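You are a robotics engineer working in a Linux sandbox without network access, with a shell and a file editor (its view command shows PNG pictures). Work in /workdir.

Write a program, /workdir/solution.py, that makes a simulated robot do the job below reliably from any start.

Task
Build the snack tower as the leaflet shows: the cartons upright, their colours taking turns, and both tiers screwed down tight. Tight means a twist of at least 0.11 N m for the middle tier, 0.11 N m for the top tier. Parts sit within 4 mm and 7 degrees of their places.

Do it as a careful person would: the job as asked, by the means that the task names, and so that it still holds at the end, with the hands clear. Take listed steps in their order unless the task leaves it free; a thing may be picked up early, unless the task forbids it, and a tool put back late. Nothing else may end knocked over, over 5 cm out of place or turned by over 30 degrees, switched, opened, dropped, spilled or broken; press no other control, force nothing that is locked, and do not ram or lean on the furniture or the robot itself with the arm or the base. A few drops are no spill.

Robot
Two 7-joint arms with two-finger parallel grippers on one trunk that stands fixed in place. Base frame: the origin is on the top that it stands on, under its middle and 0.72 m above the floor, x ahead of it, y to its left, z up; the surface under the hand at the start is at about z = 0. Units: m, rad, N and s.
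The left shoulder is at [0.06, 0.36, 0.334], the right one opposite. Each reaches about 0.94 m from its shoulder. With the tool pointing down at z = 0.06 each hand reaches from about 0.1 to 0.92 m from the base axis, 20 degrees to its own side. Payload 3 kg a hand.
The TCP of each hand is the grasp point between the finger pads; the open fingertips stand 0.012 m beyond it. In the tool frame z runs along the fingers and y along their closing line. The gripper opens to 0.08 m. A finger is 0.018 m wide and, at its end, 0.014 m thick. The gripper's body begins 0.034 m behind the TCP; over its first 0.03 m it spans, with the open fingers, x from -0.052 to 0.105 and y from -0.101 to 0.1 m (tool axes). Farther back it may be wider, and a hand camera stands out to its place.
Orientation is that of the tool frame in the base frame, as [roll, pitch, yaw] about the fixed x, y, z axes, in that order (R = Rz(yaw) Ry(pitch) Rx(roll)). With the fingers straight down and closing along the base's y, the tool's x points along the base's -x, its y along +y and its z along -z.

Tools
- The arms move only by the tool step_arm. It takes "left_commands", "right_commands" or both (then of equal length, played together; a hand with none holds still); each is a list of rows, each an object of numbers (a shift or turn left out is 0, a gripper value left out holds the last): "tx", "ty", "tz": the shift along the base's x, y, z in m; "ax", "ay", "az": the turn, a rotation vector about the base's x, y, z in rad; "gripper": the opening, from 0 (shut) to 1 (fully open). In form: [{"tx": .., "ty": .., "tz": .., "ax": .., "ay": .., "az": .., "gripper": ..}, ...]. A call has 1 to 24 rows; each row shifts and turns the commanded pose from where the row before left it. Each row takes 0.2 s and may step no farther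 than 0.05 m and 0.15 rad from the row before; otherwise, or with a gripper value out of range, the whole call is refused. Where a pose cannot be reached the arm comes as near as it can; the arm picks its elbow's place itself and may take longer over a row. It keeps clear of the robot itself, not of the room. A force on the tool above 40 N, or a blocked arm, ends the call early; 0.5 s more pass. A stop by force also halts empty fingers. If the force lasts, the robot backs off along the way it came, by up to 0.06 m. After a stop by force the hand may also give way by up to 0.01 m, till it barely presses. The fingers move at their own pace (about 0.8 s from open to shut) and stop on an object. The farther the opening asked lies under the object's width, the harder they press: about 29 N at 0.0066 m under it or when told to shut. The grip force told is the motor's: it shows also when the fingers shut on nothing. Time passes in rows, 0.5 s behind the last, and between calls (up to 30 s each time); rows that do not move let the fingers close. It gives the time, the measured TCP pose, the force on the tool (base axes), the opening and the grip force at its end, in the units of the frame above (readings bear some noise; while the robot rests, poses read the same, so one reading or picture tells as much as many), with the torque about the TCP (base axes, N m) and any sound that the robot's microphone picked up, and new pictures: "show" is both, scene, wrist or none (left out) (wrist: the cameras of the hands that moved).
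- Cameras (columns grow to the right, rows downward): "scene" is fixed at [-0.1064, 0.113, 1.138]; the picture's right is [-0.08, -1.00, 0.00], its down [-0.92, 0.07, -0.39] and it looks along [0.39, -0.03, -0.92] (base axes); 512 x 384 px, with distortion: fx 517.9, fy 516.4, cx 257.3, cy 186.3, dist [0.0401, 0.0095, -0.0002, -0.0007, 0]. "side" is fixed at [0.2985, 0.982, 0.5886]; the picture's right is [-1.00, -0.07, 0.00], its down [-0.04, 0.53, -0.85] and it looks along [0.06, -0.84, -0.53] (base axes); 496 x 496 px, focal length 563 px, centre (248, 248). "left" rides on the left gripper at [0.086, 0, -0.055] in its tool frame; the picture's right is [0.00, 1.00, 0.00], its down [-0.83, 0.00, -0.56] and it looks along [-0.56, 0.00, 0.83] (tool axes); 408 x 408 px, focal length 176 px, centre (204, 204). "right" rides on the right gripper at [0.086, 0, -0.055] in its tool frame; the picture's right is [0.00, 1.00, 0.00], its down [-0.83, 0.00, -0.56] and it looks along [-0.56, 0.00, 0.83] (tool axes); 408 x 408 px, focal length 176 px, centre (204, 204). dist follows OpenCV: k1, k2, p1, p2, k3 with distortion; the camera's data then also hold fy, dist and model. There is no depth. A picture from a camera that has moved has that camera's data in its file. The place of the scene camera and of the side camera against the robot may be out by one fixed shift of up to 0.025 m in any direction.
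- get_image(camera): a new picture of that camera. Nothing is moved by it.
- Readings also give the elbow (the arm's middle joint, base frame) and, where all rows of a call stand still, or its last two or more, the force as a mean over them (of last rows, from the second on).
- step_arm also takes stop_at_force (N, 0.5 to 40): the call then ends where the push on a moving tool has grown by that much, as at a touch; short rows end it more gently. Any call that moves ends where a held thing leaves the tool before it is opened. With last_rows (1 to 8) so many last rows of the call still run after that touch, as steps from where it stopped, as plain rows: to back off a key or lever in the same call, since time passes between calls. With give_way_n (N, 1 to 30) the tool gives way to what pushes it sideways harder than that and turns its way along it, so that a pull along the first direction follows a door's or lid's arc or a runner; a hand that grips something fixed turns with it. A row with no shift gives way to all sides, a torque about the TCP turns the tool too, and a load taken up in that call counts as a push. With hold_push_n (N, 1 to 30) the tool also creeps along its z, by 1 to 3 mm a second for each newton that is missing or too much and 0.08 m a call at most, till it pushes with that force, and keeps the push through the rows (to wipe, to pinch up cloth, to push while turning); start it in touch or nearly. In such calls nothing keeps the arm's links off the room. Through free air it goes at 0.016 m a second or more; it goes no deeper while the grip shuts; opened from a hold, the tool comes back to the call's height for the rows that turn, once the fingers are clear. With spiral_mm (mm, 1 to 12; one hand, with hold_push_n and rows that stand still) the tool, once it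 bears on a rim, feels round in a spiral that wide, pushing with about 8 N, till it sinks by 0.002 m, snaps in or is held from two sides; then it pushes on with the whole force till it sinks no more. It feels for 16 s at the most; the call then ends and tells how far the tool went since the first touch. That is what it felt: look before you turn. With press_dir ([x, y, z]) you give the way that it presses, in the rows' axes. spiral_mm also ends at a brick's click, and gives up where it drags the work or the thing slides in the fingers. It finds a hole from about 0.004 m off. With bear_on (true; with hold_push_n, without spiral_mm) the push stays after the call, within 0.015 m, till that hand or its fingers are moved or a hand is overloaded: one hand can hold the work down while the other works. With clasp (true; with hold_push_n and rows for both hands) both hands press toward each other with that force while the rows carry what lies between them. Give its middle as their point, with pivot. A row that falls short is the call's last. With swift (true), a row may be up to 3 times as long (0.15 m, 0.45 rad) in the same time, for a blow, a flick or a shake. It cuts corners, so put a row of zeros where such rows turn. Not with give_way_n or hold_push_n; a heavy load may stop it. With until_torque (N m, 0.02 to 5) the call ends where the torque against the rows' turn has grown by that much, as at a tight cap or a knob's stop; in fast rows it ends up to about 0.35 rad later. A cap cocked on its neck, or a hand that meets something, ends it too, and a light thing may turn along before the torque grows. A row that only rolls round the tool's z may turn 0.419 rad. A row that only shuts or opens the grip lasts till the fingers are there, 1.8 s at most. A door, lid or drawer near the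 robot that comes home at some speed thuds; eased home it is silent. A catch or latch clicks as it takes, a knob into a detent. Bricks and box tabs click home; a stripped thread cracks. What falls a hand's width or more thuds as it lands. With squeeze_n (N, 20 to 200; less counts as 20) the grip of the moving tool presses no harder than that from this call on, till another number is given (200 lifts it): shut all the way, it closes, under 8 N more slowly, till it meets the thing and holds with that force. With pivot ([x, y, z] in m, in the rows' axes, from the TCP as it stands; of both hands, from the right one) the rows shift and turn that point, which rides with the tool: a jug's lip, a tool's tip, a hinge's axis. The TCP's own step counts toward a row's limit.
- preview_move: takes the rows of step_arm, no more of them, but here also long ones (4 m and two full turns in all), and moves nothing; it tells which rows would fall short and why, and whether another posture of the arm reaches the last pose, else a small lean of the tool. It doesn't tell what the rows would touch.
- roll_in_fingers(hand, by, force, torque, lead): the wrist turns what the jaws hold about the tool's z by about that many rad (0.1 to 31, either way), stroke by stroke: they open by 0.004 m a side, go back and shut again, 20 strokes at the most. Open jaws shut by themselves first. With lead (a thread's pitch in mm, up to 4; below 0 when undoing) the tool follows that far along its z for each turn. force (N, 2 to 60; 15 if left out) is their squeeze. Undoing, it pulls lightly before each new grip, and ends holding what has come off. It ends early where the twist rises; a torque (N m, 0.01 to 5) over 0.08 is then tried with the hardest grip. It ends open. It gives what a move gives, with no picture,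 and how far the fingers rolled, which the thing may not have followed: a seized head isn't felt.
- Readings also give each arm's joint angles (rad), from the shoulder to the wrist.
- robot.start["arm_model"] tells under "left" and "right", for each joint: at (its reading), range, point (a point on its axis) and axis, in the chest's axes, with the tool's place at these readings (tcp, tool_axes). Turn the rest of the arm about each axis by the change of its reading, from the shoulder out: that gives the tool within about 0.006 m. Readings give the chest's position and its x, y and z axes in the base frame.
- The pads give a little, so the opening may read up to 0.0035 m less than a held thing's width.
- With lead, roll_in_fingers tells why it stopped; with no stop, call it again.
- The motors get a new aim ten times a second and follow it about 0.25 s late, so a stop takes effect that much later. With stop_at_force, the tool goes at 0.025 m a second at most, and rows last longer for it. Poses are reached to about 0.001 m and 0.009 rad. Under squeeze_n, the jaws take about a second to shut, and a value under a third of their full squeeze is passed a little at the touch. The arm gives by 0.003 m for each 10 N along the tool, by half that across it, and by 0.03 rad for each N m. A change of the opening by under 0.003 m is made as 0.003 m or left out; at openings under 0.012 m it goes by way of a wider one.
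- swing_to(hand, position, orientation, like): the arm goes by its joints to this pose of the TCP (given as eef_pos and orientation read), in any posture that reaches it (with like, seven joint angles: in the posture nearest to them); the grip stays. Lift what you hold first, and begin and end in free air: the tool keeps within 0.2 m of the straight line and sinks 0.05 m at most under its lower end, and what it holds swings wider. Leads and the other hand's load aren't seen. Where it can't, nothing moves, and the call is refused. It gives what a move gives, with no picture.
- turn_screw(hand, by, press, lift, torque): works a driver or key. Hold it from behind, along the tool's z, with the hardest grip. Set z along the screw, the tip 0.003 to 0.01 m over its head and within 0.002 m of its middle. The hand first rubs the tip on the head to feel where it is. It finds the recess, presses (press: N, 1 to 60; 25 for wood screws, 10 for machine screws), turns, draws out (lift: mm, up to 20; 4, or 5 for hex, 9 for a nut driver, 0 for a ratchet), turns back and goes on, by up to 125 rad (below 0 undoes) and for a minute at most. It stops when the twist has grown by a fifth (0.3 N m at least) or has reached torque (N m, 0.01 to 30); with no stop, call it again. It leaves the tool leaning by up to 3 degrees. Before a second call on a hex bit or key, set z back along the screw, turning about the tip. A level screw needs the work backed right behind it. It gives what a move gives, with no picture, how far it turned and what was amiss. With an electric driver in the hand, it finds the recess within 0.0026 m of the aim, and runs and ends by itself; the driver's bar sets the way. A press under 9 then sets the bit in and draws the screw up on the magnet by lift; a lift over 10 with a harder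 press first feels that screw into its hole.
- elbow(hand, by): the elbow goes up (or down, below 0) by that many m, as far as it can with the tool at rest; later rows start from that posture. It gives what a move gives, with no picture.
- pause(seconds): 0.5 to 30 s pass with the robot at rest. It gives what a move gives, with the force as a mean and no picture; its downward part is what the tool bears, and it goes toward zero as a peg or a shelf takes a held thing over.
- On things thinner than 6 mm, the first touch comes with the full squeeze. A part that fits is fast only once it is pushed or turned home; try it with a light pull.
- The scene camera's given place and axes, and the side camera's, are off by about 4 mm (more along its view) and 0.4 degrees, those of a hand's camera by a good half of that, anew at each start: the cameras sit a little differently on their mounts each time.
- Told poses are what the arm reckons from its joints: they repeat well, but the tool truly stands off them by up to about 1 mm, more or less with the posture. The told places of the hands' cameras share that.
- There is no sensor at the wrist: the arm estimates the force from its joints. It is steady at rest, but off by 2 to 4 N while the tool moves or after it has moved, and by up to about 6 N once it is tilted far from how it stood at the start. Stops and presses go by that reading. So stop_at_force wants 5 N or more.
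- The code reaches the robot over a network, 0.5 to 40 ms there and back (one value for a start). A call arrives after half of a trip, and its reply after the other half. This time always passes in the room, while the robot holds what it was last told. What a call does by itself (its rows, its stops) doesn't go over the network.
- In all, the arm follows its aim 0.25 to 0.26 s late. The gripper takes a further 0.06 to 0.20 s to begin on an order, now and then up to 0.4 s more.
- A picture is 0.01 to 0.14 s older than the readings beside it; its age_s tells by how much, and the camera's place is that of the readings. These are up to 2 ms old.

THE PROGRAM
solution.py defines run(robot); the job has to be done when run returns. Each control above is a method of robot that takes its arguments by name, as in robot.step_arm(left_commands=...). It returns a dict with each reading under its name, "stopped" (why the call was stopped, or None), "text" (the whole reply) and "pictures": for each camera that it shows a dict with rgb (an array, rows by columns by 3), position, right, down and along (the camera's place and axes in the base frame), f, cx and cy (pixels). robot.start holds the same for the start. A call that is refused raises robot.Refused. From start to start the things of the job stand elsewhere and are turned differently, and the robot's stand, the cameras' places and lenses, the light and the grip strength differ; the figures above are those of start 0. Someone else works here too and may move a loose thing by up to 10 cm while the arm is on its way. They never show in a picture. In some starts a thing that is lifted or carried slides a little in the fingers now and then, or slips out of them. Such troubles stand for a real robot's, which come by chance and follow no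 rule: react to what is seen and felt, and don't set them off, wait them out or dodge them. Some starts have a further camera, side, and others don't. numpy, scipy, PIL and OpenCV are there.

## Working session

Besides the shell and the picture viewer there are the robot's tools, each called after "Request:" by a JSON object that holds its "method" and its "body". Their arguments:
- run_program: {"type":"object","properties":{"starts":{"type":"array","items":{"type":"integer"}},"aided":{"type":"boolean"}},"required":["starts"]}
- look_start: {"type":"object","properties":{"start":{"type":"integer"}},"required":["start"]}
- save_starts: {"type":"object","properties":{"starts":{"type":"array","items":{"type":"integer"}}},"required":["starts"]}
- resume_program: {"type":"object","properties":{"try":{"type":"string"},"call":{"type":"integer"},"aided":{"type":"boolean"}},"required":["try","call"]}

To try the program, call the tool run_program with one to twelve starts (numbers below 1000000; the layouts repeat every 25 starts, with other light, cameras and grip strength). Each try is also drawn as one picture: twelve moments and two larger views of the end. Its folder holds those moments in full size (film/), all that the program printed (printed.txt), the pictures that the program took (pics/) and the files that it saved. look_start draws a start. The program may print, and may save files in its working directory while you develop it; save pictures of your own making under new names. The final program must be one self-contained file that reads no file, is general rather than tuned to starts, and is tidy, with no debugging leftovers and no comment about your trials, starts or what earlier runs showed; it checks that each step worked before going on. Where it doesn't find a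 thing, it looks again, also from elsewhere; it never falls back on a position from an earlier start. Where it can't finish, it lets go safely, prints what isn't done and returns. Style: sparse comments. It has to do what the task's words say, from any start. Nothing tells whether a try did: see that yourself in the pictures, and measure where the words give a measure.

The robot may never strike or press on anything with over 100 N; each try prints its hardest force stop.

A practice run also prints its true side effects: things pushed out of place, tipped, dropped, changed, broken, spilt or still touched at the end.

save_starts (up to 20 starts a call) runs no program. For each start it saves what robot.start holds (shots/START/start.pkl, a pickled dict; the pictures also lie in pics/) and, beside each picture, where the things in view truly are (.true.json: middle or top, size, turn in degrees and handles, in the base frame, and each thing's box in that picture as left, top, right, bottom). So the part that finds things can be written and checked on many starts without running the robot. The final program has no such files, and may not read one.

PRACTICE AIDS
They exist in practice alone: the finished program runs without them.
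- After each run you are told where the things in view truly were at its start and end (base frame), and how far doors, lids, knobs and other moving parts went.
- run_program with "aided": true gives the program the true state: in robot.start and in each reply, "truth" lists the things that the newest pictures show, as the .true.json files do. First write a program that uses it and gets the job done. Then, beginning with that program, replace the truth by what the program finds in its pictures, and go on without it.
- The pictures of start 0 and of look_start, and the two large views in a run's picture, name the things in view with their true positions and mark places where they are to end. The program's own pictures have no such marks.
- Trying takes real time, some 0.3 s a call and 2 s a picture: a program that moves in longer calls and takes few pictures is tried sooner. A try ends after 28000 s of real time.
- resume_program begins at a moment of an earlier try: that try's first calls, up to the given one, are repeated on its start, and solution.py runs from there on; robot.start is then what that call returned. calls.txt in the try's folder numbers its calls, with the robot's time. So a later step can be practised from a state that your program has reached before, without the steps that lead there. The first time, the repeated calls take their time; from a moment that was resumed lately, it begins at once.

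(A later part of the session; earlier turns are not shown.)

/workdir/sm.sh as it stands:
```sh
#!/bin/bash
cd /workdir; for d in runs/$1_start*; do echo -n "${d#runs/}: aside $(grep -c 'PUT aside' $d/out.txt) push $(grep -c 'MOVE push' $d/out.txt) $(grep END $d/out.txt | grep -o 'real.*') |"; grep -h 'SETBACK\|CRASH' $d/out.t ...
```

```bash
cd /workdir && ./sm.sh 031 2>&1 | head -80 && wc -l src/*.py
```

```text
031_start125: aside 4 push 0 real 1917 cpu 62 | 2 the stick did not go in 
031_start126: aside 3 push 3 real 719 cpu 46 | 1 stopped (left hand): the held th 1 things are not where they were 
031_start127: aside 1 push 0 real 1932 cpu 69 | 1 the hole is not seen from two si 3 the stick did not go in 1 things are not where they were 
031_start130: aside 4 push 0 real 1907 cpu 62 | 3 things are not where they were 
031_start132: aside 5 push 0 real 2045 cpu 73 | 2 it did not go in 2 no free way 1 stopped (left hand): the held th 2 things are not where they were 
031_start133: aside 2 push 0 real 1852 cpu 67 | 1 it did not go in 1 no room for the fingers 2 things are not where they were 
031_start136: aside 6 push 0 real 2248 cpu 80 | 1 it did not go in 1 no room for the fingers 1 stopped (left hand): the held th 1 stopped in row 3 (left hand): th 1 the stick did not go in 1 things are not where they were 
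031_start137: aside 3 push 0 real 2035 cpu 74 | 2 it did not go in 5 things are not where they were 
031_start139: aside 0 push 0 real 1632 cpu 58 | 3 it did not go in 
031_start140: aside 4 push 6 real 4105 cpu 234 | 1 a swing fell short 1 no room for the fingers 5 the fingers met something 1 the stick did not go in 17 things are not where they were 
031_start141: aside 6 push 0 real 1907 cpu 71 | 1 stopped (right hand): the held t 
031_start149: aside 1 push 0 real 1777 cpu 95 | 1 stopped in row 8 (left hand): th 2 stopped in row 9 (left hand): th 1 things are not where they were 
   238 src/s1_geom.py
   141 src/s2_models.py
   175 src/s3_vision.py
   381 src/s4_find.py
   114 src/s5_arm.py
   357 src/s6_plan.py
   483 src/s7_scene.py
   105 src/s8_robot.py
   534 src/s9_job.py
  2528 total
```

```bash
cd /workdir && cat src/s9_job.py
```

```text
# ---------------------------------------------------------------- the job

# Places over the table (x, y, z, yaw and tilt in degrees) from which both hands take their first look.
SURVEY = {'left': [(0.36, 0.52, 0.25, -25, 15), (0.48, 0.45, 0.27, -100, 15), (0.46, 0.27, 0.27, -170, 8),
                   (0.38, 0.33, 0.25, -85, 25), (0.32, 0.17, 0.25, 0, 17), (0.45, 0.10, 0.27, 70, 17)],
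          'right': [(0.33, -0.02, 0.25, 20, 15), (0.46, -0.10, 0.27, 95, 15), (0.45, -0.22, 0.27, 165, 5),
                    (0.42, -0.28, 0.27, 90, 0), (0.39, -0.30, 0.25, 5, 17), (0.36, -0.31, 0.23, -60, 25)]}
# How freely things other than cartons turn about the tool's axes between the pads.
SWAY = {'hoop': (0.05, 0.08, 0.03), 'middle': (0.02, 0.1, 0.2), 'top': (0.02, 0.1, 0.2)}
# The hoop's way over the cartons, far side first: its middle's shift from the hand, its rise and its dip.
HOOKING = ((0.016, 0.03, 12), (0.016, 0, 12), (0.004, 0, 12), (0, 0, 5), (0, -0.006, 3))
THREAD_TURN, TWIST = 6 * np.pi, 0.3
SLIPPED = 'left the tool'
MOST_MOVES = 260
NAMES = {**{kind: f'{kind} carton' for kind in CARTONS}, **{kind: f'{kind} tier (screwed tight)' for kind in TIERS}}


class Job:
    def __init__(self, robot):
        self.arms, self.scene = Arms(robot), Scene()
        self.hand, self.aim = 'left', None
        self.held = self.hold = self.settled_hold = self.grasp = None
        self.misses, self.bumped = 0, False

    # Moving

    def carried(self, hand):
        load = moved(self.held.shape.solids, self.hold) if self.held and hand == self.hand else join()
        return join(hand_at(np.eye(4), self.arms.width(hand)), load)

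    def space(self, hand):
        return Space(hand, self.scene.obstacles(self.held), self.arms.q(OTHER[hand]))

    def hop(self, q):
        """Swings to a posture close by or, if the arm stands so that this would touch something, goes straight to its pose."""
        hand, ends = self.hand, np.array([self.arms.q(self.hand), q])
        space, carried = self.space(hand), self.carried(hand)
        if space.swings(*ends, carried, space.room(ends, carried, 0.002).min() - 0.002):
            self.arms.swing(hand, q)
        else:
            self.arms.arrive(hand, tool_at(hand, q), self.arms.step({hand: tool_at(hand, q)}, 0.005, 0.05, stop_at_force=14))

    def route(self, hand, q):
        space = self.space(hand)
        if space.room(self.arms.q(hand)[None], self.carried(hand))[0] < 0.002:
            self.back_off(space)
        way = space.route(self.arms.q(hand), q, self.carried(hand))
        try:
            if way is None:
                raise Refusal('no free way')
            for via in way:
                self.arms.swing(hand, via)
        except Refusal:
            self.back_off(space)
            raise

    def back_off(self, space):
        """Moves a hand a little way up, to the side on which there is most room, if that leaves it any."""
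        def room(T):
            return space.room(eased(hand, self.arms.q(hand), T)[None], self.carried(hand), 0.08)[0]

        hand, shifts = space.hand, 0.04 * UP + 0.03 * np.vstack([0 * UP, around(6)[:, :3, 0]])
        tool = self.arms.tool(hand)
        goal = max(at(*shifts.T) @ tool, key=room)
        if room(goal) > min(room(tool), 0.01) and goal[2, 3] < 0.55:
            self.arms.step({hand: goal}, 0.005, stop_at_force=20)

    def park(self, hand):
        q = self.arms.q(hand)
        if np.abs(q - PARKED)[:6].max() > 0.15:
            self.route(hand, np.r_[PARKED[:6], np.clip(q[6], -1.8, 0.3)])

    def travel(self, hand, q):
        try:
            self.park(OTHER[hand])
        except Refusal:
            self.park(hand)
            self.park(OTHER[hand])
        self.hand = hand
        self.route(hand, q)

    def travel_to_any(self, options):
        for hand, q in itertools.islice(options, 4):
            with contextlib.suppress(Refusal):
                self.travel(hand, q)
                break

    def descend(self, visit, T):
        """Goes down to a pose close to a visit's, slowly enough to stop at a touch."""
        arms, hand, above = self.arms, self.hand, self.arms.tool(self.hand)
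        path = follow(hand, visit.q, T)
        q = eased(hand, visit.q, T) if path is None else path[-1]
        if follow(hand, arms.q(hand), T) is not None:
            if stopped := arms.step({hand: T}, 0.005, 0.05, stop_at_force=14):
                arms.step({hand: above}, 0.012)
                raise Setback(stopped)
        if np.abs(arms.q(hand) - q).max() > 0.25 or differ(arms.tool(hand), T, 0.003, 0.03):
            self.hop(q)

    def let_go(self, visit):
        self.arms.grip(self.hand, visit.opening)
        self.held = None
        self.arms.step({self.hand: self.arms.tool(self.hand) @ visit.back}, 0.012)
        rolled = (self.arms.q(self.hand) - visit.q)[6] * (visit.kind in TIERS)
        self.hop(np.r_[visit.empty_hover[:6], visit.empty_hover[6] + rolled])

    # Looking

    def survey(self):
        shots = {hand: [] for hand in HANDS}
        for places in zip(*SURVEY.values()):
            goals = [at(x, y, z) @ rz(yaw * DEG) @ ry(tilt * DEG) @ DOWN for x, y, z, yaw, tilt in places]
            self.arms.step(dict(zip(SURVEY, goals)), 0.08, 0.25, swift=True)
            for hand in HANDS:
                shots[hand].append(self.arms.picture(hand))
        views = {hand: [view for _, view in shots[hand]] for hand in HANDS}
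        every = views['left'] + views['right']
        for hand in HANDS:
            self.calibrate(hand, camera_skew([picture for picture, _ in shots[hand]], self.arms.width(hand)), views[hand])
        self.scene.find_missing(every)
        small = [thing for thing in self.scene.things if thing.shape.radius < 0.15]
        for hand in HANDS * 2:
            self.calibrate(hand, inv(MOUNT) @ camera_twist(small, views[hand]) @ MOUNT @ self.arms.skew[hand], views[hand])
        for thing in small:
            if not thing.seated:
                self.scene.refine(thing)
        self.scene.things = [thing for thing in self.scene.things if thing.quality > 0.55 or thing not in small]
        self.scene.find_missing(every)
        with contextlib.suppress(Setback):
            self.park('right')
            self.search(every, 9)

    def calibrate(self, hand, skew, views):
        self.arms.skew[hand] = skew
        for view in views:
            view.T = view.tool @ MOUNT @ skew

    def look(self, target=None, hand=None):
        """Takes a picture, checks the scene against it and measures the held thing and a target."""
        view = self.arms.picture(hand or self.hand)[1]
        if self.held:
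            self.held.T = self.arms.tool(self.hand) @ self.hold
            if self.held.kind != 'lollipop':
                self.measure_hold(view)
                view.blockers = join(view.blockers, grown(self.held.solids, 0.002))
        if target:
            self.scene.refine(target, view)
        self.scene.check(view, self.held, target)
        return view

    def expect_no_change(self, changed=False):
        if changed or self.scene.in_doubt():
            raise Setback('things are not where they were')

    def look_at(self, points, weights, views):
        hands = [self.hand] if self.held else [self.hand, OTHER[self.hand]]
        carried = {hand: self.carried(hand) for hand in hands}
        self.travel_to_any(outlooks(self.scene.obstacles(self.held), carried, points, weights, views))
        return self.look()

    def search(self, views, most):
        """Looks from ever other places, first where things were last, till none is missing."""
        scene = self.scene
        table = np.stack(mesh(np.arange(0.12, 0.66, 0.06), scene.left_edge() - np.arange(0.03, TABLE_WIDTH, 0.06), [0.02]), 1)
        for _ in range(most):
            if not scene.missing():
                break
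            lost = np.array([pos(raised(thing.T, 0.01)) for thing in scene.things if thing.doubted]).reshape(-1, 3)
            near = np.exp(-0.5 * (norm((table[:, None] - lost)[..., :2]) / 0.08) ** 2).sum(1)
            views = views + [self.look_at(np.vstack([table, lost]), np.r_[near + 0.01, np.full(len(lost), 5)], views)]
            if len(views) >= 3:
                scene.find_missing(views, self.held)
            if len(lost) and not scene.in_doubt():
                break
        scene.things = [thing for thing in scene.things if not thing.doubted or thing.seated or thing.kind not in STEP_OF]
        for thing in scene.in_doubt():
            thing.doubted, thing.false_alarms = False, thing.false_alarms + 1

    def measure_hold(self, view):
        """Finds how the thing sits in the fingers: as it did, unless the picture clearly shows it slid."""
        def fit(shape, T, shift, spin):
            to_base = np.kron(np.eye(2), axes(view.tool))
            weight = to_base @ spread_of((shift, 0.0005, shift), np.minimum(spin, sway)) @ to_base.T
            return fit_pose(shape, T, [view], others, (6, 4, 2.5, 1.5)[2 * (shift < 0.001):], T, weight) + (shape,)

        def merit(found):
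            if thing.kind not in CARTONS:
                return found[1]
            slide = inv(view.tool) @ found[0] @ inv(self.settled_hold)
            return outline_share(shape, found[0], view, others) - 10 * norm(pos(slide)) - lean(slide) / 4 - (found[1] < 0.3)

        thing, others, before = self.held, self.scene.solids(self.held), view.tool @ self.settled_hold
        sway = SWAY.get(thing.kind, (0.01, 0.1, 0.015))
        shapes = [thing.shape]
        if thing.kind == 'hoop':
            shapes = [squashed(thing.shape, inv(self.settled_hold), share) for share in np.linspace(0.68, 1, 21)]
        T, quality, shape = max((fit(shape, before, 0.0007, 0.02) for shape in shapes), key=lambda found: found[1])
        guesses = [T, view.tool @ self.hold]
        if quality < (0.7 if thing.kind in CARTONS else 0.55):
            x, z, pitch = mesh([-0.006, 0, 0.006], [-0.006, 0, 0.006, 0.012], np.arange(-36, 37, 9) * DEG)
            guesses += list(view.tool @ at(x, 0, z) @ ry(pitch) @ self.settled_hold)
        slid = max((fit(shape, guess, 0.003, 0.2) for guess in guesses), key=merit)
        if slid[1] > 0.38 and merit(slid) > merit((T, quality)) + 0.09:
            T, quality = slid[:2]
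            self.settled_hold = inv(view.tool) @ T
        thing.T, thing.quality = T if quality > 0.25 else before, quality
        self.hold = inv(view.tool) @ thing.T
        if thing.kind == 'hoop' and quality < 0.35:
            self.lose_held()
            raise Setback('the hoop is not in the hand')

    def lose_held(self):
        thing, self.held = self.held, None
        thing.T = placed(thing.T, pos(self.arms.tool(self.hand) @ self.hold) * (1, 1, 0) + 0.02 * UP)
        thing.doubted, thing.views, thing.right_way_up = True, [], 0.0

    # Handling

    def approach(self, thing, visit):
        """Brings the open fingers round a thing, looking twice on the way; gives the pose aimed at."""
        planned, self.aim = thing.T, (visit.hand, visit.tool)

        def aim():
            self.look(thing)
            self.expect_no_change(differ(thing.T, planned, 0.005, 0.12))
            spin = rz(offset(thing.T, planned)[5] * (thing.kind in CARTONS or thing.kind == 'lollipop'))
            T = at(*pos(thing.T)) @ spin @ at(*-pos(planned)) @ visit.tool
            if clearance(hand_at(T[None], [visit.opening]), self.scene.obstacles(thing))[0] < 0:
                raise Setback('no room for the fingers')
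            return T

        self.travel(visit.hand, visit.empty_hover)
        self.arms.grip(self.hand, visit.opening)
        self.descend(visit, aim() @ visit.back)
        T = aim()
        for _ in range(2):
            if self.arms.feel(self.hand, T @ visit.back, T) < 0.003:
                return T
        self.let_go(visit)
        thing.doubted = True
        raise Setback('the fingers met something')

    def close_on(self, thing, visit):
        gap = HOOP_GAP * (thing.kind == 'hoop')
        self.arms.grip(self.hand, gap, squeeze=200 if gap else 20)
        width = max(visit.grasp['width'], gap)
        if not max(width - 0.005, 0.001) < self.arms.width(self.hand) < width + 0.003 + visit.grasp['spare']:
            thing.doubted, thing.seated = True, False
            self.let_go(visit)
            raise Setback('the grasp missed')

    def pick(self, move):
        thing, visit, grasp = move.thing, move.start, move.start.grasp.copy()
        grasp['T'], thing.seated = inv(thing.T) @ visit.tool, False
        T = self.approach(thing, visit)
        self.close_on(thing, visit)
        tool = self.arms.tool(self.hand)
        self.held, self.grasp, self.misses = thing, grasp, 0
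        self.hold = self.settled_hold = at(*pos(inv(tool) @ T) * (1, 0, 1)) @ inv(grasp['T'])
        if thing.kind == 'hoop':
            tool = dipped(raised(tool, 0.001), tool, thing.T, -CANT)
            self.arms.step({self.hand: tool}, 0.01, 0.03)
        if stopped := self.arms.step({self.hand: raised(tool, visit.lift)}, 0.01):
            raise Setback(stopped)
        self.hop(visit.laden_hover)
        self.look()

    def plan_put(self):
        grasps = np.array([self.grasp, self.grasp])
        grasps['T'][0], grasps['cost'] = inv(self.hold), (0, 1)
        source = InHand(self.hand, grasps[:2 - differ(self.hold @ self.grasp['T'], np.eye(4), 0.003, 0.1)])
        return self.scene.to_seat(self.held, source, 7 - self.misses ** 2 / 7) or self.scene.aside(self.held, source)

    def put(self, move):
        thing, visit, step = move.thing, move.end, STEP_OF[move.thing.kind]
        carrier = self.scene.carrier(thing.kind) if move.purpose == 'seat' else None
        planned, self.aim = carrier and carrier.T, (visit.hand, visit.tool)
        trial = rz(2.4 * self.misses)[:3, 0] * 0.0005 * max(self.misses - 1, 0)

        def aim():
            self.look(carrier)
            goal = carrier.T @ inv(planned) @ visit.T if carrier else visit.T
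            if thing.kind not in CARTONS:
                goal = goal @ rz(heading(inv(goal) @ visit.tool @ self.hold))
            self.expect_no_change(differ(goal @ inv(self.hold), visit.tool, 0.007, 0.17))
            return at(*trial) @ raised(goal, 0.0007) @ inv(self.hold)

        self.travel(self.hand, visit.laden_hover)
        self.descend(visit, raised(aim(), visit.lift))
        entry = (step.entry - step.release if carrier else 0) + 0.005
        T = aim()
        if carrier and thing.kind == 'hoop':
            self.hook(T @ self.hold)
        elif not self.arms.step({self.hand: raised(T, entry)}, 0.006):
            self.arms.feel(self.hand, raised(T, entry), T)
        self.look()
        short = max((thing.T - visit.T)[2, 3], (self.arms.tool(self.hand) - T)[2, 3] * (thing.kind != 'hoop'))
        if short > 0.0045 or lean(inv(visit.T) @ thing.T) > 0.17:
            self.misses += 1
            if carrier or self.misses < 10:
                self.arms.step({self.hand: raised(T, visit.lift)}, 0.01)
                raise Setback('it did not go in')
        if carrier and thing.kind in TIERS:
            self.held, thing.seated = None, True
            return self.screw(thing, visit)
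        thing.T = raised(placed(thing.T, pos(T @ self.hold)), visit.T[2, 3] - (T @ self.hold)[2, 3] - (step.release if carrier else 0))
        thing.views, thing.times_set_aside = [], thing.times_set_aside + (not carrier)
        thing.T = level(thing.T) if carrier else thing.T
        self.let_go(visit)
        return self.confirm_seat(thing, self.hand) if carrier else self.look(thing)

    def watch(self, visit, hole):
        """Holds a lollipop well above a hole and measures with the other hand's camera how it hangs there."""
        def look():
            arms.call('pause', seconds=0.5)
            seen = self.look(hand=watcher)
            self.expect_no_change()
            return seen

        arms, hand, watcher = self.arms, self.hand, OTHER[self.hand]
        high = eased(hand, visit.q, raised(visit.tool, hole[2] + STICK + 0.074 - visit.T[2, 3]))
        shown = raised(tool_at(hand, high), -0.012)
        arm = arm_solids(hand, np.array([visit.q, high, visit.laden_hover]), hand_at(np.eye(4), visit.opening))
        marks = np.vstack([hole + 0.002 * UP, apply(shown @ self.hold, np.outer([-STICK, -0.035, -HEAD], UP))])
        self.travel(hand, visit.laden_hover)
        arms.grip(watcher, 0.08)
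        views, backgrounds = [], []
        for post in watch_postures(watcher, self.scene.obstacles(self.held), arm, marks):
            self.hop(visit.laden_hover)
            try:
                self.route(watcher, post)
            except Refusal:
                continue
            background = look()
            self.hop(high)
            arms.step({hand: shown}, 0.006)
            if centre_on_hole(view := look(), hole):
                view.T = shown @ inv(arms.tool(hand)) @ view.T
                views, backgrounds = views + [view], backgrounds + [background]
        if len(views) < 2:
            self.scene.carrier('lollipop').doubted = True
            raise Refusal('the hole is not seen from two sides')
        found = fit_held_lollipop(shown @ self.hold, views, backgrounds)
        if found.quality < 0.8:
            raise Setback('the stick is not to be seen')
        self.hold = inv(shown) @ found.T

    def plant(self, move):
        arms, hand = self.arms, self.hand
        lollipop, visit, depth = move.thing, move.end, HOLE_DEPTH - STEP_OF['lollipop'].release
        self.aim, self.misses = (hand, visit.tool), self.misses + 1
        self.watch(visit, pos(raised(visit.T, depth - STICK)))
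        T = visit.T @ rz(heading(inv(visit.T) @ visit.tool @ self.hold)) @ inv(self.hold)
        if differ(T, visit.tool, 0.007, 0.2):
            raise Setback('it hangs otherwise than thought')
        self.descend(visit, raised(T, visit.lift))
        for height in (0.008, 0.005, 0.003):
            arms.step({hand: raised(T, depth + height)}, 0.005, 0.05)
        if arms.feel(hand, raised(T, depth), T) > 0.005:
            arms.step({hand: raised(T, visit.lift)}, 0.008)
            raise Setback('the stick did not go in')
        lollipop.T, lollipop.views = raised(T @ self.hold, depth - HOLE_DEPTH), []
        self.let_go(visit)
        self.confirm_seat(lollipop, OTHER[hand])

    def confirm_seat(self, thing, hand):
        """Looks at a thing that was let go over its seat; the hoop, and what isn't seen there, is sought afresh."""
        if thing.kind != 'hoop':
            view = self.look(thing, hand)
            if thing.kind in CARTONS and thing.quality < 0.68 and not thing.doubted:
                self.scene.refine(thing, self.look_at(pos(raised(thing.T, 0.025))[None], np.ones(1), [view]))
            if not thing.doubted:
                self.scene.try_seat(thing)
        if not thing.seated:
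            thing.doubted, thing.views = True, []

    def hook(self, goal):
        far = unit(pos(goal - goal @ inv(self.hold)) * (1, 1, 0))
        for shift, rise, dip in HOOKING:
            T = at(*shift * far + rise * UP) @ dipped(goal, goal @ inv(self.hold), goal, dip * DEG) @ inv(self.hold)
            stopped = self.arms.step({self.hand: T}, 0.005, 0.05, stop_at_force=8)
            if stopped and SLIPPED not in stopped:
                break

    def screw(self, tier, visit):
        """Turns a gripped tier down in strokes till it resists with the full twist."""
        arms, hand, sense = self.arms, self.hand, SENSE[self.hand][6]
        first, last = np.sort(np.array([LOWEST[6], HIGHEST[6]]) * sense) + (0.3, -0.3)
        down, holds = pos(self.scene.carrier(tier.kind).T @ STEP_OF[tier.kind].seats[0] @ visit.grasp['T']), 0
        for _ in range(14):
            if last - arms.q(hand)[6] * sense < 0.5:
                tool, back = arms.tool(hand), (arms.q(hand)[6] * sense - first) // (np.pi / 6) * np.pi / 6
                arms.grip(hand, visit.grasp['width'] + 0.014)
                arms.play(hand, [{'az': back / 13}] * 13)
                arms.step({hand: at(*down[:2], tool[2, 3]) @ rz(heading(tool @ DOWN) + back) @ DOWN}, 0.01)
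                self.close_on(tier, visit)
            before, brisk = arms.q(hand)[6] * sense, tier.turned < THREAD_TURN - 2.5
            arc = min(last - before, THREAD_TURN - 2 - tier.turned if brisk else 2.4)
            count = int(arc / (0.4 if brisk else 0.11)) + 1
            stopped = arms.play(hand, [{'az': -arc / count}] * count, hold_push_n=4, until_torque=TWIST)
            tier.turned += arms.q(hand)[6] * sense - before
            holds = holds + 1 if 'torque' in str(stopped) else 0
            if holds == 2:
                tier.tight = tier.turned > THREAD_TURN - 4 or arms.tool(hand)[2, 3] < down[2] + 0.0015
                if tier.tight:
                    break
                # Resistance before the thread's end: ease the tier back so that it rights itself.
                arms.play(hand, [{'az': 0.1}] * 3)
                holds = 0
        self.let_go(visit)
        self.scene.settle_tier(tier, arms.picture(hand)[1])

    def tighten(self, move):
        self.approach(move.thing, move.start)
        self.close_on(move.thing, move.start)
        self.screw(move.thing, move.start)

    def push(self, move):
        T = self.approach(move.thing, move.start)
        way = pos(move.end.T - move.start.T)
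        left = self.arms.feel(self.hand, T, at(*way + 0.004 * unit(way)) @ T, 10)
        move.thing.T, move.thing.doubted = at(*way - left * unit(way)) @ move.thing.T, True
        self.arms.step({self.hand: at(*-0.004 * unit(way)) @ self.arms.tool(self.hand)}, 0.01)
        self.let_go(move.end if left < norm(way) / 2 else move.start)

    def turn(self, move):
        self.approach(move.thing, move.start)
        self.arms.grip(self.hand, 0)
        move.thing.doubted, move.thing.views = True, []
        self.let_go(move.start)

    def roll(self, move):
        T, way = self.approach(move.thing, move.start), pos(move.end.T - move.start.T)
        self.arms.feel(self.hand, T, raised(T, -0.006))
        self.arms.play(self.hand, [{'tz': -0.0015}] + [row(way / 12)] * 12, stop_at_force=20)
        move.thing.T, move.thing.doubted = at(*way / 2) @ move.thing.T, True
        self.arms.step({self.hand: raised(self.arms.tool(self.hand), 0.006)}, 0.003)
        self.let_go(move.end)

    def rake(self, move):
        arms, hand, visit = self.arms, move.end.hand, move.end
        self.pick(move)
        self.travel(hand, visit.laden_hover)
        self.look()
        self.expect_no_change()
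        T, stroke = visit.T @ inv(self.hold), at(*move.stroke)
        self.descend(visit, raised(T, visit.lift))
        arms.feel(hand, raised(T, visit.lift), T)
        arms.feel(hand, T, stroke @ T)
        arms.step({hand: raised(arms.tool(hand), visit.lift)}, 0.01)
        for thing in self.scene.loose():
            thing.doubted = thing is not self.held and norm(pos(thing.T - visit.T)) < 0.15

    def set_down(self):
        """Lowers the held thing, however it hangs, till it touches, if possible at a free spot, and lets go."""
        arms, hand = self.arms, self.hand
        options = [(min(cost, 9) + awkwardness(q), q) for spot, cost in zip(*self.scene.free_spots(self.held))
                   for T in at(*spot + 0.2 * UP) @ around(8) @ DOWN @ at(*-pos(self.hold)[:2]) for q in postures(hand, T)[:1]]
        self.travel_to_any((hand, q) for _, q in sorted(options, key=lambda option: option[0]))
        tool = arms.tool(hand)
        arms.feel(hand, tool, raised(tool, 0.025 - tool[2, 3]))
        arms.grip(hand, arms.width(hand) + 0.015)
        self.lose_held()
        arms.step({hand: tool}, 0.02)

    def advance(self):
        """Does the next piece of work; tells whether there was any that could be done."""
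        scene = self.scene
        if scene.in_doubt() or self.bumped:
            self.bumped = False
            self.search([], 9)
            return True
        if self.held:
            move = self.plan_put()
            if not move:
                self.set_down()
            elif (move.purpose, move.thing.kind) == ('seat', 'lollipop'):
                self.plant(move)
            else:
                self.put(move)
            return True
        if not (scene.due() and scene.of('base')):
            self.search([], 14)
        move = scene.due() and scene.of('base') and scene.next_move()
        if move:
            (self.pick if move.purpose in ('seat', 'aside') else getattr(self, move.purpose))(move)
            # Should the same have to be done again, it is better done otherwise.
            scene.mishaps += [self.aim] * (move.purpose != 'seat')
        return bool(move)

    def build(self):
        scene, stalls = self.scene, 0
        self.survey()
        for _ in range(MOST_MOVES):
            if stalls > 3 or not (scene.step() or scene.in_doubt()):
                break
            try:
                if not self.advance():
                    stalls += 1
                    scene.start_afresh()
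            except Setback as setback:
                self.recover(setback)

    def recover(self, setback):
        scene, slipped = self.scene, SLIPPED in str(setback)
        self.bumped = str(setback).startswith('stopped') and not slipped
        if self.aim:
            scene.mishaps += [self.aim] * (3 if self.bumped or isinstance(setback, Refusal) else 1)
        if self.held and (slipped or self.arms.width(self.hand) < 0.5 * self.grasp['width']):
            self.lose_held()
        if self.bumped:
            for thing in scene.loose():
                thing.doubted = thing is not self.held and norm(pos(thing.T - self.arms.tool(self.hand))[:2]) < 0.22

    def finish(self):
        with contextlib.suppress(Setback):
            if self.held:
                self.set_down()
        for hand in (self.hand, OTHER[self.hand]):
            with contextlib.suppress(Setback):
                self.park(hand)
        left = [f'{self.scene.undone(kind)} x {NAMES.get(kind, kind)}' for kind in STEP_OF if self.scene.undone(kind)]
        print('Not done: ' + ', '.join(left) if left else 'The snack tower is built.')


def run(robot):
    job = Job(robot)
    try:
        job.build()
    except Exception as error:
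        print(f'The work had to stop: {error!r}')
    job.finish()
```

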